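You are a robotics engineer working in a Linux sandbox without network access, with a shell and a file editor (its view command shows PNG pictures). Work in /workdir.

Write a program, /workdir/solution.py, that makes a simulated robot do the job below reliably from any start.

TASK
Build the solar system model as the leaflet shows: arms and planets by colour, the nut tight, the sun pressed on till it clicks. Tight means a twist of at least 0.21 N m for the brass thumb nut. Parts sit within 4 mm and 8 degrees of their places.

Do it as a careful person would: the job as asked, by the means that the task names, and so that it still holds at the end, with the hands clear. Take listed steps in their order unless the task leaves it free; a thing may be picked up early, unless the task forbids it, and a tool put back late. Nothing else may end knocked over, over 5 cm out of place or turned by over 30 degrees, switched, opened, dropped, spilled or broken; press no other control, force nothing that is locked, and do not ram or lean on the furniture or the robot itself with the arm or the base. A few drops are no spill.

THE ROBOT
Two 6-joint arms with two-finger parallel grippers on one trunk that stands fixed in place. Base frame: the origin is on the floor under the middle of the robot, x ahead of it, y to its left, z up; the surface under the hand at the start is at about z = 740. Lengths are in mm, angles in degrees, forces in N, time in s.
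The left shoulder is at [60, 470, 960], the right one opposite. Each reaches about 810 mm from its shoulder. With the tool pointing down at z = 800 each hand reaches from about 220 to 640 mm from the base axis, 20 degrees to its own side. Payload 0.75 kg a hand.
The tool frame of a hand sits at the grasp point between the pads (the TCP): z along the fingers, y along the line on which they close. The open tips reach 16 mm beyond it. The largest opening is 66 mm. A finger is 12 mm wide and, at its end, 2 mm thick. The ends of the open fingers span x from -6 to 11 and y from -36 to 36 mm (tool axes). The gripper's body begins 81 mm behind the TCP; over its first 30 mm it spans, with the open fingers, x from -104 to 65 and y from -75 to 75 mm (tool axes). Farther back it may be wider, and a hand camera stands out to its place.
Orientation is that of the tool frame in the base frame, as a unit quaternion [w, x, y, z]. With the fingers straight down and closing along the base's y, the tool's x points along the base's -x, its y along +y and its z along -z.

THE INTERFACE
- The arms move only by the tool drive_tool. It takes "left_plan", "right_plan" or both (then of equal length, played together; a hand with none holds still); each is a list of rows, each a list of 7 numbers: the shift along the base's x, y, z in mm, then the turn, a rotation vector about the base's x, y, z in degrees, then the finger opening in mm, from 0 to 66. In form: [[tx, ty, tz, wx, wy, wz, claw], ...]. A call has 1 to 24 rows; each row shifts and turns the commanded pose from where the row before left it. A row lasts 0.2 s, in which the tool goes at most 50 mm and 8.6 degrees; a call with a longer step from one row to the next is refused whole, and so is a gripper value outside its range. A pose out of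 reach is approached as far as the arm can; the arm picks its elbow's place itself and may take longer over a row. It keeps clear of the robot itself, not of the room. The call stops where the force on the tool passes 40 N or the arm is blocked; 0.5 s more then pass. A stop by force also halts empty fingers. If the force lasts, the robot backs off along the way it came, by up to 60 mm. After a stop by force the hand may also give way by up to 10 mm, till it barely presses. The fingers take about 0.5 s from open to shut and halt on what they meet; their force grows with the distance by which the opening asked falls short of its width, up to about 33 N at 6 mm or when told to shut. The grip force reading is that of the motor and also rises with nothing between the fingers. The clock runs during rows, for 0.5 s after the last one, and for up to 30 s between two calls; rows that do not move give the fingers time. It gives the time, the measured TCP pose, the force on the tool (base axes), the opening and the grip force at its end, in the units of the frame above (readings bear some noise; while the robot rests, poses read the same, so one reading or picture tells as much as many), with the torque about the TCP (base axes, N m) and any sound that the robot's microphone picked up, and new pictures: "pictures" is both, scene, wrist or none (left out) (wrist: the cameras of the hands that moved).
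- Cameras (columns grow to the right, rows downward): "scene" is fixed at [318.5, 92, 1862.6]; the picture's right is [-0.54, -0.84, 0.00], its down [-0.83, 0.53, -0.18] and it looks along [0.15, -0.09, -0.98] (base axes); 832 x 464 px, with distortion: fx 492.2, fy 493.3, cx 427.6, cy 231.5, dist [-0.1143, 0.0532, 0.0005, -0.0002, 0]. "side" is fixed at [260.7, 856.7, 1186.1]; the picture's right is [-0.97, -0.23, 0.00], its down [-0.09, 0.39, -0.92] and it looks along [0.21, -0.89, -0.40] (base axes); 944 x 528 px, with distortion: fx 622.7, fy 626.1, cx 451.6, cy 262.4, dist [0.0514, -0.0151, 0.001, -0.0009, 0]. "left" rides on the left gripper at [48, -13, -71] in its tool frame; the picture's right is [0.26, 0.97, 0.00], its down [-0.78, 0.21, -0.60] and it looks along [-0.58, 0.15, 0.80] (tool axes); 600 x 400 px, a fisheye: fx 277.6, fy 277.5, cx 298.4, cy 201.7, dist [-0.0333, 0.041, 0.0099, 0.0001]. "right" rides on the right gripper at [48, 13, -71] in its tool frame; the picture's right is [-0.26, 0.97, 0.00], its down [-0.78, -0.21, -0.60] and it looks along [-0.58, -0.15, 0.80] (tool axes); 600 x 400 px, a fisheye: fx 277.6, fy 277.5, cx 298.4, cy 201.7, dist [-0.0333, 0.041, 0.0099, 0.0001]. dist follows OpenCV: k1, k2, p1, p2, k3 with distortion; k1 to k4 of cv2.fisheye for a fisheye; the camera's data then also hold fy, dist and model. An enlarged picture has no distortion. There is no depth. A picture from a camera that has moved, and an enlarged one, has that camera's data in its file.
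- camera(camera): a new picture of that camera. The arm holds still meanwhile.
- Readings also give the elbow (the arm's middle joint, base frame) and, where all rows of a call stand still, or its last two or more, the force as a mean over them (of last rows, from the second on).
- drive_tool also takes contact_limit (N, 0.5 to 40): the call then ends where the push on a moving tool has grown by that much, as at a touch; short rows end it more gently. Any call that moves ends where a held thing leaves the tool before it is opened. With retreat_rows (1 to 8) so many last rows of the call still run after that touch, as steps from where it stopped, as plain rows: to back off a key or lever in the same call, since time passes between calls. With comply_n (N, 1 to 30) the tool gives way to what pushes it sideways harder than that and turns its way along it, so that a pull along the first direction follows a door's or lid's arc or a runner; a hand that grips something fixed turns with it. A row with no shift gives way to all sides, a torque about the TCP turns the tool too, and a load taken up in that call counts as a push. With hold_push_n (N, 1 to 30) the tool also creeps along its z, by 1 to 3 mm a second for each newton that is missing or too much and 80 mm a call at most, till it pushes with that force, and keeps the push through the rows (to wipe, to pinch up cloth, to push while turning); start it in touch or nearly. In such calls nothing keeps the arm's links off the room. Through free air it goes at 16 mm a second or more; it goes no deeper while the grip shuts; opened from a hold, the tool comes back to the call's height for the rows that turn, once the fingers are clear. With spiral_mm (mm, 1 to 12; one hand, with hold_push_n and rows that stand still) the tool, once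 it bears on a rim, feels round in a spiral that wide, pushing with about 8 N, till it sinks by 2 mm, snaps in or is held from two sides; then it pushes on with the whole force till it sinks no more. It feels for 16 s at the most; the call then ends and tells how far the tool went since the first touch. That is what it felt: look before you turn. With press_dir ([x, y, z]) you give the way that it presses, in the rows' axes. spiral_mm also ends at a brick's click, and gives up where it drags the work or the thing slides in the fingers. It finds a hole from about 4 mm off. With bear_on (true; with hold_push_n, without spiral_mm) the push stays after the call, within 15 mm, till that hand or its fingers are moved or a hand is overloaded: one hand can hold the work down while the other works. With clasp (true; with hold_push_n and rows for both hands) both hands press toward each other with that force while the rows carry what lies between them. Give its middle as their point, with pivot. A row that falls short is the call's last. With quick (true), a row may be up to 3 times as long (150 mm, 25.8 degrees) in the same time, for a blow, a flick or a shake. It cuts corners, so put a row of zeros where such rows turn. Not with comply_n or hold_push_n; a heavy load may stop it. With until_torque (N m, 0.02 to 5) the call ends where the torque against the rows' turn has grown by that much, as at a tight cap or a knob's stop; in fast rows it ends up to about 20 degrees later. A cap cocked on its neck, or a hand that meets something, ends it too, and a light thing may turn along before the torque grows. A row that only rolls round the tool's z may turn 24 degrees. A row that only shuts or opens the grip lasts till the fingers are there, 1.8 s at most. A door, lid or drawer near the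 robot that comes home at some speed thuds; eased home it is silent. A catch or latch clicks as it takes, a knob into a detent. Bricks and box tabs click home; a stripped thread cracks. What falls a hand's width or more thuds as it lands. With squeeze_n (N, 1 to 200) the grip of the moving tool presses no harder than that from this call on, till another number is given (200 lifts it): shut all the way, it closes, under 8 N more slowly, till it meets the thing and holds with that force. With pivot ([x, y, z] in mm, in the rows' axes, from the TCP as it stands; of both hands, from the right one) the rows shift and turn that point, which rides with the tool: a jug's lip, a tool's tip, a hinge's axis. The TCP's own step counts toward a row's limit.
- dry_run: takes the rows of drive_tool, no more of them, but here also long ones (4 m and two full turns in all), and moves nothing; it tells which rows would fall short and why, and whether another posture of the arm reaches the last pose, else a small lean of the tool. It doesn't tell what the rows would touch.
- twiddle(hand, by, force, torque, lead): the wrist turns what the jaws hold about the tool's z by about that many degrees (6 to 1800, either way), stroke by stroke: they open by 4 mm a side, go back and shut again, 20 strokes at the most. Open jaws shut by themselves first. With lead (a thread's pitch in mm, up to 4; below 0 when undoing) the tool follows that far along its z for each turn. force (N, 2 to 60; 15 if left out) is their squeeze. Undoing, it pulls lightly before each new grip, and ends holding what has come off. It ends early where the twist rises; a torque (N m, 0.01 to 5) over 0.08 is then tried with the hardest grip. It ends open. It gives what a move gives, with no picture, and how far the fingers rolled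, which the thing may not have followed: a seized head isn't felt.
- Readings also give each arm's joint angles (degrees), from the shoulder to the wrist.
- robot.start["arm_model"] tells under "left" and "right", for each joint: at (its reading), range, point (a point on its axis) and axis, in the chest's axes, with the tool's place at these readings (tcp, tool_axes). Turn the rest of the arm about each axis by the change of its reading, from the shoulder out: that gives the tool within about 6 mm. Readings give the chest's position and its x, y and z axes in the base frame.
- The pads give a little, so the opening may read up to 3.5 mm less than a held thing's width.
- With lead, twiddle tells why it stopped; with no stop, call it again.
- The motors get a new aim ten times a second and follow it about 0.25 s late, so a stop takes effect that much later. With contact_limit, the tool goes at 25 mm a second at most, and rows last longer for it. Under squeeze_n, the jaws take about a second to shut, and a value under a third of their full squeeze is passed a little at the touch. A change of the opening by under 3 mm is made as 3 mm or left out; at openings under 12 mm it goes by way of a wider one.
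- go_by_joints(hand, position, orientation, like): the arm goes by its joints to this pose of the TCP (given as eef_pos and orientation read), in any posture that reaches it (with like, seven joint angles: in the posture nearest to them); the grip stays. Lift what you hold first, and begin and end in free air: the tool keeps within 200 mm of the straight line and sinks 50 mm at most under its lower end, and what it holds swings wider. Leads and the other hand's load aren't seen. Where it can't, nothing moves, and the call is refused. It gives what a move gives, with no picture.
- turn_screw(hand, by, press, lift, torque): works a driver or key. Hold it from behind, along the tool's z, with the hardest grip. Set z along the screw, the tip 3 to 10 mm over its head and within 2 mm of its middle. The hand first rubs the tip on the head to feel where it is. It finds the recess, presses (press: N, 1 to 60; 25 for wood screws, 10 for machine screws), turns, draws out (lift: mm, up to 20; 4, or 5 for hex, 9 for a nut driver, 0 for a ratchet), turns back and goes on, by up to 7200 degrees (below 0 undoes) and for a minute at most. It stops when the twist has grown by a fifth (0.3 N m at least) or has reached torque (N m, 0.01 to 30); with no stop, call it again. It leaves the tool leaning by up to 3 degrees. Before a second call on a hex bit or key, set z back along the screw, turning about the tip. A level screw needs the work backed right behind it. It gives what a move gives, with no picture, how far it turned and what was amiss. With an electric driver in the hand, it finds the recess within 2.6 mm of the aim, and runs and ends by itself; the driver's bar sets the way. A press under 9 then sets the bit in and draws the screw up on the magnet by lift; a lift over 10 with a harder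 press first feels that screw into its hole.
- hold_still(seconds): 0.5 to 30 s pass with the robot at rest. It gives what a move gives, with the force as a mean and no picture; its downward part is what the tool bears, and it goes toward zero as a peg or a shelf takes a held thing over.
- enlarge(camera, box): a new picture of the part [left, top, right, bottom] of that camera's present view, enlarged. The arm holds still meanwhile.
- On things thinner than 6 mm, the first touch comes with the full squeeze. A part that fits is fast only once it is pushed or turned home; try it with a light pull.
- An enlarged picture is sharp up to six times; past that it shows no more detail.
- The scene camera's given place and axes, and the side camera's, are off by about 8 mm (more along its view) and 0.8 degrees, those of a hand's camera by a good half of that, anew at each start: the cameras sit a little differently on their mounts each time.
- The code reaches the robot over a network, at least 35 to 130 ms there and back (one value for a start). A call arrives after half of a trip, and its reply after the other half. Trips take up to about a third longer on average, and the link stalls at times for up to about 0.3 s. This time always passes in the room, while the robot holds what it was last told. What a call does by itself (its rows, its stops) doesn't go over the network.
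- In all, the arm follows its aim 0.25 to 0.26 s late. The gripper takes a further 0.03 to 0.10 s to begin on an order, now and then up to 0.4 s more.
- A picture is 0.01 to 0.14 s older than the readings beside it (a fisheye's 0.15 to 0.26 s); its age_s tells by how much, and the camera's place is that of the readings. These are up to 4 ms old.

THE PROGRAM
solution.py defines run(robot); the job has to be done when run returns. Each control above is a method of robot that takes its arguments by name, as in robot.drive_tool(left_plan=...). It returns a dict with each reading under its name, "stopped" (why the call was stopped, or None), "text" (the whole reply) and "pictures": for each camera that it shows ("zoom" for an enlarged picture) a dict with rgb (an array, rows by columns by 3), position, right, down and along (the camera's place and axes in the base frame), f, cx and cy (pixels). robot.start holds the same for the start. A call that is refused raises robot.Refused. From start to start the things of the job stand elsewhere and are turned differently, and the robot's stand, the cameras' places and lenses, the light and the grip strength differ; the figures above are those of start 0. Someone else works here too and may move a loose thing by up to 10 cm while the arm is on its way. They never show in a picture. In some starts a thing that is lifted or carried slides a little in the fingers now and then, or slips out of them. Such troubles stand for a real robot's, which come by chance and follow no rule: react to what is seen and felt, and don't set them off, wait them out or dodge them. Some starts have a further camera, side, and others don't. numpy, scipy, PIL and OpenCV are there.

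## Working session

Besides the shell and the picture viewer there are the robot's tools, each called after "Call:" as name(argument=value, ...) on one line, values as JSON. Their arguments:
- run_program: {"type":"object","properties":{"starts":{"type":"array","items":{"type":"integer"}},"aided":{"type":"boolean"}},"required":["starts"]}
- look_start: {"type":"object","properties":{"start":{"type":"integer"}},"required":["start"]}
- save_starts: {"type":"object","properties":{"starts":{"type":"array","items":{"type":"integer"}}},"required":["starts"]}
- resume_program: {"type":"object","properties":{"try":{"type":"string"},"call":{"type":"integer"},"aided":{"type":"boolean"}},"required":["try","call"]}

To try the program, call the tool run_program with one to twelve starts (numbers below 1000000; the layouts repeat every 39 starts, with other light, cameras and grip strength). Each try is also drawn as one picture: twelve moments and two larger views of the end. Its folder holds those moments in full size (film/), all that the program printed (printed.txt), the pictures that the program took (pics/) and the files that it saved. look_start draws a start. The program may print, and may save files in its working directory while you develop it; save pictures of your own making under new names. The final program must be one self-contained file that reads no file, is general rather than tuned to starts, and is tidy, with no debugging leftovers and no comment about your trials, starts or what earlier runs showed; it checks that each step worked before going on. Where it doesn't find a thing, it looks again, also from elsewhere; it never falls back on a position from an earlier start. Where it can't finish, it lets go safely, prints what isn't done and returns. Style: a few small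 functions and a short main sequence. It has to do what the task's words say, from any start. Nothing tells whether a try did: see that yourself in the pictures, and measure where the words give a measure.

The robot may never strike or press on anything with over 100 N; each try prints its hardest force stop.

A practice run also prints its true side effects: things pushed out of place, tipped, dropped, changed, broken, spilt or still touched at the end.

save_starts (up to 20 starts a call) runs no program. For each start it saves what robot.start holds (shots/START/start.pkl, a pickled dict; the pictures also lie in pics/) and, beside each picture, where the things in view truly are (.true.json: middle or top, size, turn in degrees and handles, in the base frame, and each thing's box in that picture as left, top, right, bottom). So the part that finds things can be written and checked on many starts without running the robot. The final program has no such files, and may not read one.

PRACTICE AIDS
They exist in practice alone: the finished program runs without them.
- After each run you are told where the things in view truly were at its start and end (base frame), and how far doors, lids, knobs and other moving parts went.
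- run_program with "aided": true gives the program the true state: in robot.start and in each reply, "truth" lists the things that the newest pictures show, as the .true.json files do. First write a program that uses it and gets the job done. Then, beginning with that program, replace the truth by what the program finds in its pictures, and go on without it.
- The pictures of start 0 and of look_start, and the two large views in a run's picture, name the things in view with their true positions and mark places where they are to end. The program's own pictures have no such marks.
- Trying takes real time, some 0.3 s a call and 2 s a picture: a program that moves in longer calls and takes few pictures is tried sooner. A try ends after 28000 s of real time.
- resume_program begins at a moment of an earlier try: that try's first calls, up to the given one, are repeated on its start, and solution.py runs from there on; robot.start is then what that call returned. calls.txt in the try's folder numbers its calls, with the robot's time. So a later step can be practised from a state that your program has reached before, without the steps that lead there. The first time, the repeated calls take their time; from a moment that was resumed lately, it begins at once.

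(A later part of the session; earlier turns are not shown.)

```bash
cd /workdir && cat src/f_hand.py src/h_plan.py
```

```text
# ---------------------------------------------------------------- the hands
OPEN = 66.
STILL = np.zeros(6)
MOUNT = {hand: pose([48, 12.8 * s, -70.9], axes([-.58, -.155 * s, .8], [-.259 * s, .966, 0])) for hand, s in SIDE.items()}
FLAW_SPREAD = np.array([[20, 20, 3, .4, .4, 4], [1.5, 1.5, 1.5, .3, 3, .3], [1.5, 1.5, 1.5, .3, 3, .3], [1.5, 1.5, 1.5, .3, .3, 4],
                        [.7, .7, .7, .2, 4, .2], [.5, .5, .3, .2, .2, 4], [8, 8, 8, .6, .6, .6]]).ravel()
BAND = np.array([.23, .8, .36, .17, .38, .18])  # degrees by which friction lets each joint trail its aim
TREMOR = np.array([.05, .15, .2, .12, .22, .15])  # degrees by which each joint misses when it moves
STIFFNESS = np.array([43, 265, 227, 10.4, 37, 10.4])  # N m per radian
SUBSETS = np.array([[i >> j & 1 for j in range(6)] for i in range(1, 64)], bool)
FINGER = np.array([(-73, -25, 19, 5, 28), (-48, -33, 27, 4, 28), (16, -2.5, 8, 0, 2)])  # z, x from and to, y from and to


def finger_points(levels, across):
    """Points round the outline of one shut finger at each level along it."""
    ends = [[np.interp(z, FINGER[:, 0], column) for column in FINGER.T] for z in levels]
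    return np.array([(x, y, z) for z, x0, x1, y0, y1 in ends for x in np.linspace(x0, x1, across) for y in (y0, y1)])


def body_solids(side):
    """The gripper's rail, its housing, the camera, the bracket opposite and the wrist."""
    return [box([-22, -75, -98], [24, 75, -73], 'black'), box([-42, -22, -135], [30, 22, -87], 'black'),
            box([24, 13 * side - 11, -94], [63, 13 * side + 11, -72], 'black'), box([-104, -23, -138], [-42, 23, -96], 'black'),
            box([-40, -40, -225], [40, 40, -135], 'black')]


def lattice(solid):
    """Points about 14 mm apart on the faces of a box."""
    grid = np.stack(np.meshgrid(*[np.linspace(-1, 1, int(h / 7) + 2) for h in solid.half]), -1).reshape(-1, 3)
    return at(solid.T, grid[np.abs(grid).max(1) == 1] * solid.half)


class Trouble(Exception):
    """A step did not work as it should."""


class Hopeless(Exception):
    """The job cannot be finished."""


class Hand:
    """One arm with its gripper and camera. Poses are true ones: the readings corrected by the flaws found in calibration."""

    def __init__(self, bench, name):
        self.bench, self.name, self.side = bench, name, SIDE[name]
        self.opening, self.held, self.cast, self.sightings = OPEN, None, np.zeros(2), []
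        self.body, self.slack = body_solids(self.side), np.zeros(6)
        self.fingers = [Hull(finger_points(FINGER[:, 0], 2) * [1, s, 1], 'black') for s in (-1, 1)]
        finger, body = finger_points(24 - np.geomspace(8, 97, 14), 5), np.vstack([lattice(s) for s in self.body])
        self.points = np.vstack([finger, finger * [1, -1, 1], body])
        self.travel = np.repeat([.5 * Y, -.5 * Y, 0 * Y], [len(finger), len(finger), len(body)], 0)
        self.radii = np.r_[np.tile(.04 * (16 - finger[:, 2]), 2), np.full(len(body), 5.), np.full(12, 45.)]
        self.aim = self.told()[:3, :3]
        self.set_flaws(np.zeros(42))

    def set_flaws(self, flaws):
        self.flaws = flaws
        *self.joint_flaws, camera = (pose(f[:3], rot(f[3:])) for f in flaws.reshape(7, 6))
        self.mount = MOUNT[self.name] @ camera
        self.zeros = flaws[[5, 10, 16, 23, 28, 35]] * [self.side, 1, 1, self.side, 1, self.side]

    @property
    def other(self):
        return next(hand for hand in self.bench.hands if hand is not self)

    def reads(self, what):
        return self.bench.readings[self.name + '_' + what]

    def joints(self):
        return np.delete(self.reads('joint angles'), 2)

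    def told(self):
        return pose(self.reads('eef_pos'), Rotation.from_quat(np.roll(self.reads('orientation'), -1)).as_matrix())

    def true_at(self, q):
        return links(self.name, q, self.joint_flaws)[-1]

    def error_at(self, q):
        return self.true_at(q) @ inv(forward(self.name, q))

    @property
    def T(self):
        return self.error_at(self.joints()) @ self.told()

    def solve(self, T):
        """The joint readings at which the tool is at these poses."""
        return inverse(self.name, pose(-self.flaws[:3]) @ T) - self.zeros

    def bones(self, T, q):
        """The shoulder, the elbow and the wrist."""
        swing, lift = self.side * (q[0] + self.zeros[0]), np.radians(q[1] + self.zeros[1] + ELBOW_SET)
        top = shoulder(self.name) + self.flaws[:3]
        return top, top + UPPER * (np.sin(lift) * heading(swing) + np.cos(lift) * Z), at(T, -HAND * Z)

    def skin(self, T, q, opening):
        """Points and radii of balls that cover the gripper and the arm."""
        top, elbow, wrist = self.bones(T, q)
        arm = [np.linspace(top, elbow, 7)[2:], np.linspace(elbow, wrist, 8)[1:]]
        return np.vstack([at(T, self.points + opening * self.travel), *arm]), self.radii

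    def gripper(self, T, opening):
        fingers = [finger.moved(T @ pose(s * opening / 2 * Y)) for finger, s in zip(self.fingers, (-1, 1))]
        return fingers + placed(self.body, T)

    def solids(self, T=None, opening=None):
        """The gripper and the arm as solids, at a tool pose or where they are now."""
        T, opening = (self.T, self.reads('finger_gap')) if T is None else (T, opening)
        bones = self.bones(T, self.solve(T))
        return self.gripper(T, opening) + [box([-38, -38, -20], [38, 38, norm(b - a)], 'black', pose(a, axes(b - a, Z + .01 * X)))
                                           for a, b in zip(bones, bones[1:])]

    def drive(self, steps, **options):
        rows = [[*map(float, step), float(self.opening)] for step in steps]
        for i in range(0, len(rows), 24):
            reply = self.bench.call('drive_tool', **{self.name + '_plan': rows[i:i + 24]}, **options)
            for row in rows[i:i + 24]:
                self.aim = rot(row[3:6]) @ self.aim
            if reply['stopped']:
                self.slack, self.aim = np.zeros(6), self.told()[:3, :3]
                break
        self.check_grip()
        return reply

    def roll(self, degrees, rate, rest=0, **options):
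        """Turns the last joint alone, clockwise as seen from the wrist, by so many degrees a row."""
        n = int(abs(degrees) / rate) + 1
        return self.drive([np.r_[0, 0, 0, self.aim[:, 2] * degrees / n]] * n + [STILL] * rest, **options)

    def twist(self):
        """The torque with which the last joint turns clockwise."""
        return -self.told()[:3, 2] @ self.reads('ft_torque')

    def check_grip(self):
        part = self.held
        if part and self.reads('finger_gap') < part.grasp.width * .65 - 1.5:
            self.held = None
            part.put(pose((TABLE + 20 - part.centre[2]) * Z) @ part.T)
            raise Trouble(f'the {part.name} slipped out of the {self.name} hand')

    def set_opening(self, opening, **options):
        self.opening = float(np.clip(opening, 0, OPEN))
        self.drive([STILL] * 3, **options)

    def swing(self, stations, mm=40., rest=0, **options):
        """Moves the aim through these joint readings one after the other, by at most so many mm a row.
        Each joint's friction band is taken up first, so that all joints set off together."""
        start = q = self.joints()
        way, slack = [q], self.slack
        for goal in stations:
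            fine = [forward(self.name, x) for x in np.linspace(q, goal, 7)]
            moves = np.array([gap_between(a, b) for a, b in zip(fine, fine[1:])])
            n = int(6 * max(np.linalg.norm(moves[:, :3], axis=1).max() / mm, np.linalg.norm(moves[:, 3:], axis=1).max() / 7.3)) + 1
            way, q = way + list(np.linspace(q, goal, n + 1)[1:]), goal
        trails = BAND * np.sign(np.diff(way, axis=0).round(4))
        aims = [start, start + trails[0] - slack, *(way[1:] + trails - slack)]
        aims = aims[:2] + [x for a, b in zip(aims[1:], aims[2:]) for x in np.linspace(a, b, 2 + self.too_far(a, b))[1:]]
        tools = [forward(self.name, aim) for aim in aims]
        reply = self.drive([gap_between(a, b) for a, b in zip(tools, tools[1:])] + [STILL] * rest, **options)
        if not reply['stopped']:
            self.slack = np.clip(trails[-1] + (q - self.joints()) * (np.abs(q - start).max() < 6), -BAND, BAND)
        return reply

    def too_far(self, a, b):
        step = gap_between(forward(self.name, a), forward(self.name, b))
        return norm(step[:3]) > 49 or norm(step[3:]) > 8.5

    def jacobian(self, point):
        """How a point that rides with the tool shifts, and how the tool turns, for a degree of each joint."""
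        frames = np.array(links(self.name, self.joints(), self.joint_flaws)[:6])
        spins = np.einsum('nij,nj->ni', frames[:, :3, :3], [self.side * Z, Y, Y, self.side * Z, Y, self.side * Z])
        return np.vstack([np.radians(np.cross(spins, point - frames[:, :3, 3])).T, spins.T])

    def miss(self, T, point=12 * Z):
        """How far a point of the tool is from where it is with the tool at T, and how far the tool is turned from there."""
        return gap_between(self.T @ pose(point), T @ pose(point))

    def along(self, way, **options):
        """Moves the tool through true poses."""
        stations = self.solve(np.array([self.T, *way]))
        if not np.isfinite(strain((stations[-1] + stations[0]) / 2 + (stations[-1] - stations[0]) / 2.2)):
            raise Trouble(f'a place is out of the {self.name} hand\'s reach')
        return self.swing(stations[1:] - stations[0] + self.joints(), **options)

    def line_to(self, T, within=2., tries=3, point=12 * Z, weights=(1, 1, 1, .7, .7, .7), **options):
        """Goes straight to T, then corrects what is left with those joints whose move gains more than their tremor loses.
        Returns the weighted miss."""
        for _ in range(tries):
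            miss = self.miss(T, point)
            if norm(miss * weights) < within:
                break
            if norm(miss[:3]) > 8 or norm(miss[3:]) > 4:
                step, n = gap_between(self.T, T), int(norm(miss) / 25) + 1
                self.along([nudge(self.T, step * (i + 1) / n) for i in range(n)], **options)
            else:
                J = np.array(weights)[:, None] * self.jacobian(at(self.T, point))
                moves = [subset * np.linalg.lstsq(J * subset, miss * weights, rcond=None)[0] for subset in SUBSETS]
                best = min(moves, key=lambda move: norm(J @ move - miss * weights) ** 2 + norm(J * TREMOR * (move != 0)) ** 2)
                self.swing([self.joints() + best], **options)
        return norm(self.miss(T, point) * weights)

    def lean(self, force, point=12 * Z, **options):
        """Adds to the aim what makes the soft joints press with this force at a point of the tool."""
        torques = np.degrees(self.jacobian(at(self.T, point))[:3]).T @ force / 1000
        return self.swing([self.joints() + np.degrees(torques / STIFFNESS)], **options)

    def push(self, force, seconds, **options):
        """Goes straight down until it presses with this force."""
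        here, below = (forward(self.name, q)[:3, 3] for q in self.solve(np.array([self.T, pose(-15 * Z) @ self.T])))
        self.drive([STILL] * int(5 * seconds), hold_push_n=force, press_dir=unit(below - here).tolist(), **options)
        self.slack = np.zeros(6)

    def picture(self, target, radius):
        """An enlarged view of what lies within a radius of a point."""
        p = at(inv(self.T @ self.mount), target)
        middle = np.clip(np.array([298, 201]) + 277 * np.radians(angle(p, Z)) * unit(p[:2]), 0, [599, 399])
        half = max(277 * np.arctan(radius / norm(p)), 34)
        frame = np.clip([middle - half, middle + half], 0, [599, 399]).astype(int)
        view = View(self.bench.call('enlarge', camera=self.name, box=frame.ravel().tolist())['pictures']['zoom'], self.cast)
        view.joints = self.joints()
        view.T, view.hiders = self.camera_at(view), self.solids()[:2] + self.other.solids()
        return view

    def camera_at(self, view):
        return self.error_at(view.joints) @ view.told @ inv(MOUNT[self.name]) @ self.mount

    def find_flaws(self):
        """Finds the flaws of the joints and of the camera's mount that explain all sightings of the base."""
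        def misfit(flaws):
            self.set_flaws(flaws)
            return np.concatenate([weight @ gap_between(T, self.camera_at(view) @ seen)
                                   for view, seen, T, weight in self.sightings] + [flaws / FLAW_SPREAD])
        flaws = self.flaws
        for i in range(4):
            r = misfit(flaws)
            if i < 2:
                J = np.array([(misfit(flaws + d) - r) / .01 for d in .01 * np.eye(42)]).T
            w = 1 / (1 + (r / 3) ** 2 * (i > 0))
            flaws = flaws - np.linalg.solve((J.T * w) @ J, (J.T * w) @ r)
        return np.linalg.norm(misfit(flaws)[:-42].reshape(-1, 6), axis=1)


def facing(yaw, lean=0., way=0.):
    """Tool axes with the fingers down and the camera toward the bearing yaw; the hand leans toward the bearing way."""
    return rot(lean * heading(way + 90)) @ axes(-Z, heading(yaw))


def random_axes(n, lean):
    """Random tool axes with the fingers within so many degrees of straight down."""
    tilts = Rotation.from_rotvec(lean * RANDOM.random((n, 1)) ** .6 * unit(RANDOM.normal(size=(n, 3)) * [1, 1, 0]), degrees=True)
    return tilts.as_matrix() @ axes(-Z, RANDOM.normal(size=(n, 3)))


# ---------------------------------------------------------------- planning ways
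MARGIN = 22.


def clearance(hand, room, T, q, far=MARGIN):
    """How far the hand, with what it holds, keeps from the room's solids at a tool pose."""
    points, radii = hand.skin(T, q, hand.held.grasp.width if hand.held else hand.opening)
    if hand.held:
        points, radii = np.vstack([points, at(T @ hand.held.local, hand.held.skin)]), np.r_[radii, np.ones(len(hand.held.skin))]
    return room.clearance(points, radii, far)


def way_is_free(hand, room, stations, ends):
    """Whether a way through joint readings keeps the margin, which may shrink toward the clearances at its two ends."""
    way = [stations[0]]
    for a, b in zip(stations, stations[1:]):
        way += list(np.linspace(a, b, int(np.abs(b - a) @ [10, 10, 8, 3, 3, 2] / 35) + 2)[1:])
    for i in RANDOM.permutation(len(way)):
        needed = min(MARGIN, *(end - 2 + np.abs(way[i] - way[k]) @ [1.5, 1.5, 1, .3, .3, .2] for end, k in zip(ends, (0, -1))))
        if clearance(hand, room, hand.true_at(way[i]), way[i]) < needed:
            return False
    return True


def find_way(hand, goal):
    """The shortest of many ways that back off, cross over and come in to the goal's joint readings, if any is free."""
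    room, start = hand.bench.room(hand), hand.joints()
    ends, legs = [clearance(hand, room, hand.true_at(q), q) for q in (start, goal)], []
    for q in (start, goal):
        backs = [hand.solve(hand.true_at(q) @ pose(-back * Z)) for back in (50, 110)]
        legs.append([q - [0, lift, 0, 0, 0, 0] for lift in (0, 3, 7, 12, 20)] + [back for back in backs if strain(back) < np.inf])
    ways = [[start, a, b, goal] for a in legs[0] for b in legs[1]]
    for way in ways * 3:
        via = (way[1] + way[2]) / 2 + RANDOM.normal(0, 1, 6) * [14, 10, 20, 15, 15, 30] + [0, -12, 12, 0, 0, 0]
        ways += [[*way[:2], via, *way[2:]]] * bool(np.isfinite(strain(via)))
    ways.sort(key=lambda way: np.linalg.norm(np.diff(way, axis=0) * [1, 1, 1, .4, .4, .3], axis=1).sum())
    return next((way[1:] for way in ways if way_is_free(hand, room, way, ends)), None)


def travel(hand, T, rest=0):
    """Takes the hand to about the pose T by a free way; the other hand is parked where it bars all ways."""
    way = find_way(hand, hand.solve(T))
    if way is None and not hand.other.held:
        park(hand.other)
        way = find_way(hand, hand.solve(T))
    if way is None or hand.swing(way, rest=rest)['stopped']:
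        raise Trouble(f'the {hand.name} hand has no free way')


def park(hand):
    """Takes a hand out of the other's way and out of the view from above."""
    goal = hand.solve(pose([230, -480 * hand.side, 1060], facing(180 - 20 * hand.side)))
    if np.abs(goal - hand.joints()).max() > 5:
        way = find_way(hand, goal)
        if way is None or hand.swing(way)['stopped']:
            raise Trouble(f'the {hand.name} hand cannot get out of the way')


def vantage(hand, points, hiders, wish, span=(170, 280), margin=MARGIN, avoid=(), n=2500):
    """A tool pose from which the hand's camera sees the points. wish gives the cost of lines of sight and postures."""
    target, room = points.mean(0), hand.bench.room(hand, avoid)
    R, distance = random_axes(n, 75), RANDOM.uniform(*span, (n, 1))
    off_axis = RANDOM.uniform(np.clip(np.linalg.norm(points - target, axis=1).max() / distance, .28, .7), .8)
    sights = np.einsum('nij,nj->ni', R, np.cos(off_axis) * Z - np.sin(off_axis) * unit(hand.mount[:3, 3] * [1, 1, 0]))
    eyes = target - distance * sights
    tools = poses(eyes - R @ hand.mount[:3, 3], R)
    q = hand.solve(tools)
    costs = strain(q) + wish(sights, q) + distance[:, 0] / 150 + np.abs(q - hand.joints()).max(1) / 250
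    best, least = None, np.inf
    for i in np.argsort(costs)[:500]:
        if costs[i] < least and clearance(hand, room, tools[i], q[i], margin) >= margin:
            depth = cast(hiders + hand.gripper(tools[i], hand.opening)[:2], eyes[i], unit(points - eyes[i]))[1]
            cost = costs[i] + 4 * np.mean(depth < np.linalg.norm(points - eyes[i], axis=1))
            best, least = (tools[i], cost) if cost < least else (best, least)
    if best is None:
        raise Trouble(f'the {hand.name} hand finds no place to look from')
    return best


# ---------------------------------------------------------------- planning grasps
Grasp = namedtuple('Grasp', 'G point width cost')  # the tool's pose in the part's frame, and the point between the pads
Hold = namedtuple('Hold', 'cost hand grasp T opening')  # a grasp that works with the part at pose T
PASSING = 2.  # the cost of passing a part from hand to hand


def grasps(hand, part, more=False):
    """Random grasps at the part's handles in which the fingers touch it nowhere else."""
    own = Room(part.solids)
    for i in range(700 * (more or not part.grasps)):
        handle = part.handles[i % len(part.handles)]
        point, depth = handle.start + RANDOM.random() * (handle.end - handle.start), RANDOM.uniform(*handle.depths)
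        y = unit(RANDOM.normal(size=3) * handle.closing)
        R = axes(np.cross(y, np.cross(RANDOM.normal(0, handle.lean, 3) - Z, y)), y) @ rot(-90 * Z)
        G = pose(point - R @ [.17 * depth * (part.kind != 'nut') + .3, 0, depth], R)
        if own.clearance(at(G, hand.points + (handle.width + 3) * hand.travel), hand.radii[:len(hand.points)], 3) > .9:
            part.grasps.append(Grasp(G, point, handle.width, handle.cost + (depth - handle.depths[0]) / 6))
    return part.grasps


def holds(hand, choices, places, extra, room, plays, floor):
    """For each grasp, the hold at the best of the part's places at which the hand gets to it and away again.
    extra is the cost of each place, plays are the gaps beside the part to try, floor gives the fingers' lowest level."""
    tools = places[None] @ np.array([grasp.G for grasp in choices])[:, None]
    q = hand.solve(tools)
    costs = strain(q) + strain(hand.solve(pose(80 * Z) @ tools)) + strain(hand.solve(tools @ pose(-90 * Z)))
    costs = costs / 3 + extra + (angle(tools[..., :3, 2], -Z) / 45) ** 2
    found = []
    for grasp, cost, tool, joints in zip(choices, costs, tools, q):
        best = Hold(np.inf, hand, grasp, None, None)
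        for k, play in [(k, play) for k in np.argsort(cost + RANDOM.random(len(cost)) / 4)[:3] for play in plays]:
            opening, tight = min(grasp.width + 2 * play, OPEN), .12 * (plays[0] - play)
            if cost[k] + tight < best.cost - .2:
                points, radii = hand.skin(tool[k], joints[k], opening)
                spare = (points[:, 2] - 2 * np.minimum(radii, 10)).min() - floor(grasp)
                gap = min(room.clearance(points - back * tool[k][:3, 2], radii, 8) for back in (0, 15, 40)) if spare > .3 else 0
                total = cost[k] + tight + 3 / max(gap, .1) + .5 / (max(spare, 0) + .5) + grasp.cost
                best = Hold(total, hand, grasp, places[k], opening) if gap > .8 and total < best.cost else best
        found.append(best)
    return found


def pick_holds(hand, part, choices):
    """The holds by which a hand can take a part from where it rests. An arm may be gripped a little askew."""
    skin, bench = at(part.T, part.skin), hand.bench
    skews = np.array([0, -12, 12, -24, 24] if part.kind == 'arm' else [0])
    places = np.array([part.T @ pose(part.middle) @ turn(skew * X) @ pose(-part.middle) for skew in skews])

    def floor(grasp):
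        return skin[np.linalg.norm((skin - at(part.T, grasp.point))[:, :2], axis=1) < 8 + grasp.width / 2, 2].min() - .5

    return holds(hand, choices, places, np.abs(skews) / 8, Room(bench.solids(part) + bench.walls() + bench.snags), (9, 5), floor)


def seat_holds(hand, part, choices, short=0.):
    """The holds by which a hand can bring a part to its seat, or so much short of it, and let go of it there."""
    places = np.array([part.goal @ pose(short * Z, rot(way * Z)) for way in ([0] if part.kind == 'arm' else range(0, 360, 15))])
    room = Room(hand.bench.solids(part) + hand.bench.walls())
    found = holds(hand, choices, places, 0., room, (5, 3), lambda grasp: TABLE + 12)
    return [hold._replace(cost=hold.cost + (norm(hold.grasp.point[:2]) / 22) ** 2) for hold in found]


def hands_apart(a, b):
    """How far two grippers at the same part keep from each other, also while either comes or goes."""
    gaps = []
    for mover, holder in ((a, b), (b, a)):
        room, hand = Room(holder.hand.gripper(holder.grasp.G, holder.grasp.width)), mover.hand
        points = hand.points + min(mover.grasp.width + 12, OPEN) * hand.travel
        for back in (0, 25):
            gaps.append(room.clearance(at(mover.grasp.G, points - back * Z), hand.radii[:len(points)], 10))
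            if gaps[-1] < 3:
                return gaps[-1]
    return min(gaps)


def meeting(give, take, n=6000):
    """A pose of the part in the air at which both hands can hold it, or None."""
    bench, R = give.hand.bench, random_axes(n, 70)
    tools = poses(RANDOM.uniform([bench.edge + 70, -150, 880], [bench.edge + 260, 150, 960], (n, 3)), R)
    places, costs = tools @ inv(give.grasp.G), (tools[:, 2, 3] - 880) / 100
    for hold in (give, take):
        for back in (0, 60):
            costs = costs + strain(hold.hand.solve(places @ hold.grasp.G @ pose(-back * Z))) / 2
        costs = costs + (angle((places @ hold.grasp.G)[:, :3, 2], -Z) / 60) ** 4
    fixed = bench.solids(*(hand.held for hand in bench.hands)) + bench.walls()
    for i in np.argsort(costs)[:40]:
        if costs[i] < 5 and all(clear_of(hold, places[i], Room(fixed), MARGIN + 3) for hold in (give, take)) and \
                clear_of(take, places[i], Room(give.hand.solids(tools[i], give.grasp.width)[-3:]), 15):
            return places[i]


def clear_of(hold, T, room, margin):
    tool = T @ hold.grasp.G
    return room.clearance(*hold.hand.skin(tool, hold.hand.solve(tool), hold.opening), margin) >= margin


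def best_pair(gives, takes, limit):
    """The cheapest two holds, below a cost, by which one hand can pass the part to the other."""
    gives, takes = ([hold for hold in found if hold.cost < limit] for found in (gives, takes))
    pairs = sorted(((a.cost + b.cost, a, b) for a in gives for b in takes), key=lambda pair: pair[0])
    best = (limit, None, None)
    for cost, a, b in [pairs[int(i)] for i in np.unique(np.geomspace(1, len(pairs) + .5, 4000).astype(int)) - 1] if pairs else []:
        if cost < best[0] - .8:
            gap = hands_apart(a, b)
            if gap >= 3 and cost + 8 / gap < best[0] - .1 and meeting(a, b) is not None:
                best = (cost + 8 / gap, a, b)
    return best


def plan(bench, part):
    """The hold by which to pick a part up so that it can be seated, by the same hand or after passing it to the other."""
    picks, seats, known = {hand: [] for hand in bench.hands}, {hand: [] for hand in bench.hands}, 0
    for good_enough in (7, 9, 11, 13, 16, 20, 40):
        choices = grasps(bench.hands[0], part, known > 0)[known:]
        known += len(choices)
        for hand in bench.hands:
            picks[hand] += pick_holds(hand, part, choices)
            seats[hand] += seat_holds(hand, part, choices)
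        best = min(((a.cost + b.cost - a.grasp.cost, a, b) for hand in bench.hands for a, b in zip(picks[hand], seats[hand])),
                   key=lambda way: way[0])
        for hand in bench.hands:
            cost, a, b = best_pair(picks[hand], seats[hand.other], min(best[0] - PASSING, 30))
            best = (cost + PASSING, a, b) if a else best
        if best[0] < good_enough:
            note('PLAN', part.name, known, best[0], *map(brief, best[1:]))
            return best[1]
    raise Trouble(f'no hand can bring the {part.name} to its place')


def present_hold(hand):
    part = hand.held
    return Hold(0., hand, part.grasp._replace(G=inv(part.local)), part.T, part.grasp.width + 12)


def onward(hand):
    """The hold by which to seat the held part: the present grasp, or one of the other hand."""
    part, now = hand.held, present_hold(hand)
    best = min((seat_holds(hand, part, [now.grasp], short)[0] for short in (0, 5)), key=lambda hold: hold.cost)
    best = best_pair([now], seat_holds(hand.other, part, grasps(hand.other, part)), min(best.cost - 2 * PASSING, 30))[2] or best
    if best.cost == np.inf:
        raise Trouble(f'the {part.name} cannot be seated as it is held')
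    note('ONWARD', brief(best))
    return best
```

```bash
cd /workdir && cat src/i_look.py src/j_skills.py
```

```text
# ---------------------------------------------------------------- looking
def table_edge(view):
    """How far ahead the table begins: where the picture changes most from the floor's colour to a brighter one."""
    x, y = np.meshgrid(np.arange(170., 400), np.arange(-450., 450, 15))
    pixels = view.pixels(np.stack([x, y, 0 * x + TABLE], -1))
    blue = np.log(sample(view.rgb, pixels)[..., 2] + 6)
    rise = (blue[:, 8:] - blue[:, :-8]) * BELIEF[PAINT['floor'], view.cell(pixels[:, :-8])] * view.inside(pixels[:, 8:])
    return x[0, 4:-4][rise.mean(0).argmax()]


def free_space(view, edge):
    """Places on the table, each with its distance from the two boards and from the table's rim."""
    places = np.stack(np.meshgrid(edge + np.arange(-5., 440, 10), np.arange(-750., 750, 10), [TABLE]), -1)[:, :, 0]
    pixels = view.pixels(places)
    table, wood = (BELIEF[PAINT[paint], view.cell(pixels)] * view.inside(pixels) for paint in ('table', 'wood'))
    free = np.zeros(table.shape, np.uint8)
    for shown, value in ((table > .5, 1), (wood > np.maximum(table, .5), 0)):
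        patches = cv2.findContours(shown.view(np.uint8), cv2.RETR_EXTERNAL, cv2.CHAIN_APPROX_SIMPLE)[0]
        large = [patch for patch in patches if cv2.contourArea(patch) > 150]
        for patch in [np.vstack(large)] if value else large:
            cv2.fillConvexPoly(free, cv2.convexHull(patch), value)
    free[:, [0, -1]] = free[[0, -1]] = 0
    return places.reshape(-1, 3), 10 * cv2.distanceTransform(free, cv2.DIST_L2, 5).ravel() - 5


def overview(bench):
    """Parks both hands and joins enlarged views from above into one sharp picture of the table, at a pixel to the mm."""
    for hand in bench.hands:
        park(hand)
    whole = View(bench.call('camera', camera='scene')['pictures']['scene'])
    bench.edge, eye = table_edge(whole), whole.T[:3, 3]
    y, x = np.meshgrid(np.arange(640., -640, -1), bench.edge + np.arange(470., -40, -1))
    points = np.stack([x, y, 0 * x + TABLE], -1)
    rgb, tiles = np.zeros(points.shape, np.float32), np.clip(whole.pixels(points) // (whole.size / 3), 0, 2) @ [1, 3]
    for tile in np.unique(tiles):
        frame = np.clip((np.array([[-.03], [1.03]]) + [tile % 3, tile // 3]) * whole.size / 3, 0, whole.size - 1).astype(int)
        zoom = bench.call('enlarge', camera='scene', box=frame.ravel().tolist())['pictures']['zoom']
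        rgb[tiles == tile] = sample(zoom['rgb'], View(zoom).pixels(points[tiles == tile]))
    view = View(dict(rgb=rgb, position=eye, along=-Z, right=-Y, f=eye[2] - TABLE, cx=y[0, 0] - eye[1], cy=x[0, 0] - eye[0]))
    keep(view)
    return [view]


def sweep(bench):
    """Wide views of all the table with the hands' cameras."""
    views = []
    for y, x in ((400, 110), (400, 300), (130, 300), (130, 110), (-130, 110), (-130, 300), (-400, 300), (-400, 110)):
        place = np.array([bench.edge + x, y, TABLE])
        hand, points = bench.free_hand(place), place + 120 * np.array([X, Y, -X, -Y])
        travel(hand, vantage(hand, points, hand.other.solids(), lambda sights, q: (angle(sights, -Z) / 30) ** 2, (280, 400)), rest=3)
        views.append(hand.picture(place, 190))
    return views


def pick_out(bench, parts, views):
    """Notes where each of the parts shows best in views of the table; a place counts for less
    where another part accounts for what is seen, or where a closer look has failed before."""
    def worth(view, part, match):
        eye, points = view.T[:3, 3], at(match.T, part.core)
        covered = np.mean(cast(bench.solids(), eye, unit(points - eye))[0] >= 0)
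        return match.score * (1 - .8 * covered) * .3 ** sum(norm(miss - at(match.T, part.middle)) < 25 for miss in part.misses)

    model, found = [s for part in bench.model() for s in placed(part.solids, part.T)], []
    for part in parts:
        part.put(None)
        found += [(view, part, match) for view in views for match in find([view], part, bench.on_table, model, 4)]
    while found:
        view, part, match = best = max(found, key=lambda sighting: worth(*sighting))
        note('picked out', part.name, worth(*best), match.score, at(match.T, part.middle), int(angle(match.T[:3, 2], Z)))
        part.put(match.T)
        found = [sighting for sighting in found if sighting[1] is not part]


def upright(T):
    return pose([*T[:2, 3], TABLE], rot(bearing(T[:3, 0]) * Z))


def find_base(view, base, fitted=()):
    """The base's pose from one view of all of it, and the share of its outline that is seen; fitted are the solids on it."""
    navy = np.argwhere(BELIEF[PAINT['navy']][view.cells[::3, ::3]] > .5)[:, ::-1] * 3
    places = view.on_level(navy, TABLE + 18)
    if len(places) < 50:
        return None, 0.
    middles = RANDOM.choice(places, 1500) + 62 * unit(RANDOM.normal(size=(1500, 3)) * [1, 1, 0])
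    middle = middles[(np.abs(cdist(middles, RANDOM.choice(places, 1500)) - 63) < 16).sum(1).argmax()]
    guesses = upright(pose(middle)) @ base.spins
    T = fit([view], base.solids[:2], guesses[0], spread([8, 8, .1], .1), (), reaches([view], guesses[0], 10))[0]
    guesses = upright(T) @ base.spins
    T = guesses[glance([view], base, guesses).argmax()]
    T, _, share, _ = fit([view], base.solids, T, spread([3, 3, .1], [.1, .1, 4]), placed(fitted, T), reaches([view], T, 4))
    return upright(T), share


def sight_base(view, base, reach):
    """The base's pose as a view shows it, its covariance and the share of its outline seen."""
    return fit([view], base.solids, slide(view, base.solids, base.T, (), reach)[0], spread(10, 4), (), (14, 10, 7, 4, 3))[:3]


def base_from_above(bench):
    """Notes the base's pose as the overview shows it, and returns the overview."""
    views = overview(bench)
    T, share = find_base(views[0], bench.base, bench.fitted())
    note('base from above', share, None if T is None else (T[:3, 3], bearing(T[:3, 0])))
    if share < .3:
        raise Trouble('the base is not to be seen from above')
    bench.base.put(T)
    return views


def calibrate(hand):
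    """Looks at the base in many postures, and finds the arm's flaws from where it shows."""
    base, hand.sightings, failures = hand.bench.base, [], 0
    hand.set_flaws(np.zeros(42))
    while len(hand.sightings) < 12:
        known = np.array([sighting[0].joints for sighting in hand.sightings] or [hand.joints() + 90])
        rough = len(hand.sightings) < 2

        def wish(sights, q):
            return 2 * (angle(sights, -Z) > 58) - cdist(q * [4, 3, 2, 1, 1, .6], known * [4, 3, 2, 1, 1, .6]).min(1) / 25

        travel(hand, vantage(hand, at(base.T, base.core), [], wish, (190, 380), 90 if rough else 45), rest=3)
        view = hand.picture(at(base.T, 30 * Z), 135 if rough else 100)
        T, covariance, share = sight_base(view, base, 60 if rough else 20)
        note('calibrate', hand.name, share, gap_between(base.T, T))
        failures = 0 if share > .45 else failures + 1
        if failures == 3:
            raise Trouble(f'the {hand.name} camera does not make out the base')
        if not failures:
            hand.cast = view.cast
            hand.sightings.append((view, inv(view.T) @ T, base.T, np.linalg.inv(np.linalg.cholesky(covariance + spread(.2, .08)))))
            misfits = hand.find_flaws()
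    note('misfits', misfits)
    hand.sightings = []


def look(hand, part, earlier=(), span=(170, 280)):
    """A view of a part from a side that differs from those of the earlier views."""
    bench, T, hand.opening = hand.bench, part.T, OPEN
    points = at(T, part.core)
    lines = [unit(points.mean(0) - view.T[:3, 3]) for view in earlier]

    def wish(sights, q):
        along = np.abs(sights @ T[:3, 0]) if part.kind == 'arm' else 0
        return ((angle(sights, -Z) - 42) / 22) ** 2 + along + sum(2.5 * np.exp(-(angle(sights, line) / 40) ** 2) for line in lines)

    travel(hand, vantage(hand, points, bench.solids(part) + hand.other.solids(), wish, span), rest=3)
    return hand.picture(at(T, part.middle), part.size + 22)


def locate_base(bench):
    """Makes out the base's pose afresh with a free hand's camera; if need be it is first looked for from above."""
    base, views = bench.base, []
    for count in range(6):
        if count == 3:
            base_from_above(bench)
        views.append(look(bench.free_hand(base.centre), base, views, (220, 330)))
        T, share = find_base(views[-1], base, bench.fitted())
        note('locate base', share, None if T is None else gap_between(base.T, T))
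        if share > .5 - .03 * count:
            return base.put(T)
    raise Trouble('the base is not to be seen')


def look_closely(bench, part):
    """Notes a loose part's pose as close views show it, and returns these; none if it is not where it is thought to be."""
    hand, hiders, centre, views = bench.free_hand(part.centre), bench.solids(part), part.centre, []
    for count in range(1, 5):
        views = views[-2:] + [look(hand, part, views)]
        if count > 1:
            found = find(views, part, lambda places: np.linalg.norm(places - centre, axis=1) < part.size + 60, hiders)
            T, score = max(found + [refine(views, part, part.T, about_middle(part, part.T, 3, 5), hiders)], key=lambda match: match.score)
            note('locate', part.name, count, score, at(T, part.middle), int(angle(T[:3, 2], Z)), norm(at(T, part.middle) - part.centre))
            if score > .15:
                part.put(T)
            if score > .5 - .08 * count:
                return views
            if score < .04 * count - .03:
                break
    part.misses.append(centre)


def locate(bench, part):
    """Finds a loose part, where it was or else anywhere on the table. Returns close views that show it."""
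    for search in (None, overview, overview, sweep, overview, sweep):
        if search:
            pick_out(bench, [part], search(bench))
        if part.local is not None and (views := look_closely(bench, part)):
            part.misses = []
            return views
    raise Hopeless(f'the {part.name} is nowhere to be seen')


def look_over(bench, parts):
    """Looks at the model from above; those of the parts that do not show in their places count as loose again."""
    view, base = overview(bench)[0], bench.base
    view.slack = 4
    views = fit([view], base.solids, base.T, spread(.1, [.1, .1, 1]), placed(bench.fitted(), base.T))[3]
    for part in parts:
        note('look over', part.name, overlap(views, part, part.T, bench.solids(part)))
        if overlap(views, part, part.T, bench.solids(part)) < .3:
            part.put(part.T)


# ---------------------------------------------------------------- handling
def above_clutter(hand, T, way):
    """The tool pose, moved back along a direction, at which the hand and what it holds are above the clutter."""
    lowest = min([at(T, 16 * Z)[2] - 8] + [at(T @ part.local, part.skin)[:, 2].min() for part in [hand.held] if part])
    length = max((CLUTTER + MARGIN - lowest) / way[2], 40)
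    return next((pose(k * way) @ T for k in np.linspace(length, 25, 8) if strain(hand.solve(pose(k * way) @ T)) < np.inf), T)


def withdraw(hand):
    """Draws the open hand back along its fingers."""
    T = hand.T
    hand.line_to(T @ pose(-18 * Z), within=4, tries=2, mm=9)
    hand.line_to(above_clutter(hand, T, -T[:3, 2]), within=8, tries=2)


def take(hand, part, grasp):
    """Shuts the fingers on a part, which they centre, and checks by their gap that they hold it."""
    T = part.T
    hand.set_opening(0)
    gap = hand.reads('finger_gap')
    note('gap', gap, grasp.width, gap_between(hand.T, T @ grasp.G))
    if not -5 < gap - grasp.width < 2.5:
        hand.set_opening(grasp.width + 14)
        raise snag(hand, 'fingers met something') if gap > grasp.width else Trouble(f'the {hand.name} hand missed the {part.name}')
    hand.held, part.grasp = part, grasp
    off = at(inv(hand.T) @ T, grasp.point) - at(inv(grasp.G), grasp.point)
    part.put(hand.T @ pose(off * [1, 0, 1]) @ inv(grasp.G), hand)


def close_in(hand, T):
    """Brings the open fingers along their length to a pose, unless they meet something on the way."""
    hand.line_to(T @ pose(-13 * Z), within=1.5, tries=3, weights=(1, 1, .6, .5, .5, .5))
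    hand.line_to(T, tries=1, mm=5)
    note('close in', hand.miss(T))
    if norm(hand.miss(T)[:3]) > 7:
        raise snag(hand, 'fingers met something')
    hand.line_to(T, within=1.3, tries=3, mm=5, weights=(1, 1, 1, .4, .4, .4))


def snag(hand, what):
    """Notes that something unseen may stand at the fingertips."""
    hand.bench.snags += [ball(5, 0, 'unknown').moved(hand.T @ pose([3, s * hand.opening / 2, 14])) for s in (-1, 1)]
    return Trouble(f'the {hand.name} {what}')


def pick(part, hold, views):
    """Takes a part from where it rests, after a last look from close by, and lifts it."""
    hand, G = hold.hand, inv(part.T) @ hold.T @ hold.grasp.G
    hand.opening, hiders = hold.opening, hand.bench.solids(part)
    park(hand.other)
    travel(hand, above_clutter(hand, part.T @ G, -(part.T @ G)[:3, 2]))
    hand.line_to(part.T @ G @ pose(-30 * Z), within=2, rest=2)
    view = hand.picture(at(part.T, hold.grasp.point), min(part.size + 15, 55))
    T, score = refine([view] + views[-2:], part, part.T, about_middle(part, part.T, 3, 3), hiders, 3.)
    note('last look', score, overlap([view], part, T, hiders), gap_between(part.T, T))
    if overlap([view], part, T, hiders) < .3:
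        raise Trouble(f'the {part.name} is no longer where it was')
    part.put(T)
    close_in(hand, T @ G)
    take(hand, part, hold.grasp)
    start = hand.T
    hand.line_to(pose(22 * Z) @ start, within=4, tries=2, mm=8)
    hand.line_to(above_clutter(hand, start, Z), within=8, tries=2, mm=20)


def let_go(hand, play):
    part, hand.held = hand.held, None
    if part.carrier is hand:
        part.put(part.T)
    hand.set_opening(hand.reads('finger_gap') + 2 * play + 1)


def watch(hand, goal):
    """Puts the other hand where its camera sees, from the side, the held part and the place that it is to go to."""
    bench, part, other = hand.bench, hand.held, hand.other
    near, other.opening = part.core[np.linalg.norm(part.core - part.foot, axis=1) < 45], OPEN
    points, across = np.vstack([at(part.T, near), at(goal, near[::3]) + 4 * Z]), hand.T[:3, 1]

    def wish(sights, q):
        return ((angle(sights, -Z) - 65) / 20) ** 2 + (np.abs(sights @ across) - .7) ** 2 * 4

    final = goal @ inv(part.local)
    avoid = [s for back in (0, 70) for s in hand.solids(final @ pose(-back * Z), part.grasp.width + 12)]
    travel(other, vantage(other, points, bench.solids(part, part.on) + hand.solids(), wish, (150, 330), avoid=avoid), rest=3)


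def in_hand(hand, part, mm, degrees):
    """Covariance of a held part's pose: it may have slid and turned between the pads."""
    J, R = np.eye(6), block_diag(hand.T[:3, :3], hand.T[:3, :3])
    J[:3, 3:] = np.radians(np.cross(np.eye(3), part.T[:3, :3] @ part.grasp.point))
    tilt = degrees if part.kind in ('ball', 'sun') else degrees / 2
    return J @ R @ spread([mm, mm / 2, mm], [tilt, degrees, tilt]) @ R.T @ J.T


def sight_support(bench, part, views):
    """The pose of what a part goes on, and the views shifted to agree on it. The base's pose is noted."""
    on = part.on
    solids = on.solids + (placed(on.on.solids, inv(on.local)) if part.kind == 'ring' else [])
    for view in views:
        view.hiders = view.hiders + bench.solids(on, part, on.on if part.kind == 'ring' else None)
    T, _, share, views = fit(views, solids, on.T, spread([3, 3, 1.5], [.3, .3, 2]), placed(part.solids, part.T), reaches(views, part.T, 4))
    note('support', share, gap_between(on.T, T))
    if share < .25:
        raise Trouble(f'the {on.name} is not where it was')
    if on is bench.base:
        on.put(upright(T))
    for view in views:
        view.slack = .15
    return T, views


def measure(hand):
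    """Makes out with both cameras how the hand holds its part, and where the part's seat is. Returns the latter."""
    bench, part = hand.bench, hand.held
    views = [h.picture(at(part.T, part.foot), 60 if part.on is bench.base else 48) for h in (hand, hand.other)]
    on, views = sight_support(bench, part, views)
    T, score = track(views, part, part.T, in_hand(hand, part, 2, 4), placed(part.on.solids, on))
    note('measure', score, gap_between(part.T, T))
    part.put(T, hand)
    return on @ part.seat


def hand_over(giver, hold):
    """Passes the held part to the other hand."""
    part, taker, G = giver.held, hold.hand, hold.grasp.G
    T = meeting(present_hold(giver), hold)
    if T is None:
        raise Trouble(f'the hands find no place to pass the {part.name}')
    taker.opening = min(hold.grasp.width + 14, OPEN)
    travel(giver, T @ inv(part.local))
    giver.line_to(T @ inv(part.local), within=5)
    travel(taker, part.T @ G @ pose(-70 * Z))
    taker.line_to(part.T @ G @ pose(-35 * Z), within=2, rest=2)
    views = [h.picture(at(part.T, hold.grasp.point), min(part.size + 15, 55)) for h in (taker, giver)]
    T, score = track(views, part, part.T, about_middle(part, part.T, 3, 4))
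    note('handover look', score, gap_between(part.T, T))
    shifted = part.turned(T, part.T) > 15 or norm(at(T, hold.grasp.point) - at(part.T, hold.grasp.point)) > 15
    part.put(T, giver)
    if shifted:
        raise Trouble(f'the {part.name} has shifted in the fingers')
    close_in(taker, T @ G)
    take(taker, part, hold.grasp)
    let_go(giver, 6)
    giver.line_to(giver.T @ pose(-20 * Z), within=4, tries=2, mm=9)
    giver.line_to(giver.T @ pose(-60 * Z), within=8, tries=1)


def tool_for(part, goal, lift):
    """The tool pose that holds the part so high over its goal; a round part keeps the way that it is turned."""
    if part.kind != 'arm':
        goal = goal @ turn(rotvec(inv(goal) @ part.T) * Z)
    return pose(lift * Z) @ goal @ inv(part.local)


def bring(hold):
    """Carries the held part to a little above its seat, where the other hand's camera watches it."""
    hand, part = hold.hand, hold.hand.held
    park(hand.other)
    tool = pose((part.stroke + 11) * Z) @ hold.T @ inv(part.local)
    travel(hand, above_clutter(hand, tool, Z))
    hand.line_to(above_clutter(hand, tool, Z), within=5, tries=2)
    hand.line_to(tool, within=2, tries=2)
    watch(hand, hold.T)


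def go_down(hand, goal, attempt):
    """Lines the held part up just over its seat and lowers it; it is pushed only where it does not plainly bear on a rim.
    Returns whether the hand has gone down as far as the part slides freely."""
    part, rounded = hand.held, hand.held.kind in ('ball', 'sun')
    miss = hand.line_to(tool_for(part, goal, part.stroke + 1.5), within=.9, tries=7, point=at(part.local, part.foot), weights=(1, 1, .4, .3, .3, .3))
    note('hover', miss, part.offset(goal) - part.stroke * Z)
    hand.along([pose((part.stroke - 6 - part.offset(goal)[2]) * Z) @ hand.T], mm=2)
    note('entry', part.offset(goal) - part.stroke * Z)
    on_rim = part.offset(goal)[2] > part.stroke - 3.5
    if on_rim and attempt % 3 == 2 and not rounded:
        hand.push(5, .6, spiral_mm=3)
    elif on_rim and norm(part.offset(goal)[:2]) > 2.4:
        return False
    for feel in range(3):
        if feel:
            hand.push(5, .6, spiral_mm=1)
        hand.push(5, .6 + max(part.offset(goal)[2] - part.proud, 0) / 11)
        note('pushed', part.offset(goal))
        if not part.proud + 5 < part.offset(goal)[2] < part.stroke - 12:
            break
    return part.offset(goal)[2] < part.proud + 5


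def insert(hand):
    """Puts the held part on its seat, and sees that it is on before the hand lets go; after a miss it lifts it and tries again."""
    part, held = hand.held, hand.held.local
    for attempt in range(8):
        goal = measure(hand)
        if part.turned(part.local, held) > 12 or norm((part.local - held)[:3, 3]) > 8:
            raise Trouble(f'the {part.name} has shifted in the fingers')
        if go_down(hand, goal, attempt) and part.rise(measure(hand)) < min(part.proud + 6, part.stroke - 5):
            return
        hand.line_to(pose((part.stroke + 6 - part.offset(goal)[2]) * Z) @ hand.T, within=3, tries=2, mm=6, rest=2)
    raise Trouble(f'the {part.name} does not go on to its seat')


def seat(hold):
    """Brings the held part to its seat, lets go of it and notes where it is then seen."""
    hand, part, bench = hold.hand, hold.hand.held, hold.hand.bench
    bring(hold)
    insert(hand)
    let_go(hand, (hold.opening - hold.grasp.width) / 2)
    withdraw(hand)
    views = [h.picture(at(part.goal, part.middle), min(part.size + 20, 70)) for h in bench.hands]
    on, views = sight_support(bench, part, views)
    T, score = track(views, part, on @ part.seat @ pose(part.proud * Z), about_middle(part, part.goal, 2, 2), placed(part.on.solids, on))
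    note('CHECK', part.name, score, gap_between(on @ part.seat, T))
    part.put(part.on.T @ inv(on) @ T)
    if score < .1:
        raise Trouble(f'the {part.name} is not to be seen in its place')


def reach_down(bench, part, point, tool_point, opening, lean):
    """Brings a point of a hand's tool from above to a point of a part at its seat, with the fingers leaning by so much at most."""
    choices = [Grasp(pose(point - R @ tool_point, R), point, opening - 2, angle(R[:, 2], -Z) / 6) for R in random_axes(200, lean)]
    room = Room(bench.solids(part) + bench.walls())
    hold = min((hold for hand in bench.hands for hold in holds(hand, choices, part.goal[None], 0., room, (1,), lambda grasp: TABLE)),
               key=lambda hold: hold.cost)
    if hold.T is None:
        raise Trouble(f'no hand gets at the {part.name} from above')
    hand, T = hold.hand, hold.T @ hold.grasp.G
    hand.opening = opening
    park(hand.other)
    travel(hand, T @ pose(-60 * Z))
    hand.line_to(T @ pose(-45 * Z))
    close_in(hand, T)
    return hand


def press(bench, part, forces):
    """Presses a part down with the fingertips, with one force after the other until it clicks. Returns whether it did."""
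    (level, gap), heard = part.crown, bench.clicks
    hand = reach_down(bench, part, (level + part.offset(part.goal)[2] + 4) * Z, [2.75, 0, 16], gap, 30)
    for force in forces:
        if bench.clicks == heard:
            hand.push(force, 2)
            note('press', force, at(hand.T, [2.75, 0, 16]) - at(part.goal, level * Z), np.array(hand.reads('contact_force')), hand.reads('finger_gap'))
    hand.line_to(pose(15 * Z) @ hand.T, tries=1, mm=6)
    withdraw(hand)
    return bench.clicks > heard


def install(bench, part):
    """Gets a part from wherever it is on to its seat."""
    if not part.carrier:
        views = locate(bench, part)
        if part.rise(part.goal) > part.stroke - 5:
            pick(part, plan(bench, part), views)
            save(bench, part.name + ' picked')
        elif part.rise(part.goal) > part.proud + 2.5 and part.crown:
            press(bench, part, (6,) if part.kind == 'ring' else (6, 12))
            locate(bench, part)
    if part.carrier:
        while (hold := onward(part.carrier)).hand is not part.carrier:
            hand_over(part.carrier, hold)
        seat(hold)
    if part.rise(part.goal) > part.proud + 2.5:
        raise Trouble(f'the {part.name} does not sit in its place')
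    part.put(part.goal, part.on)
```

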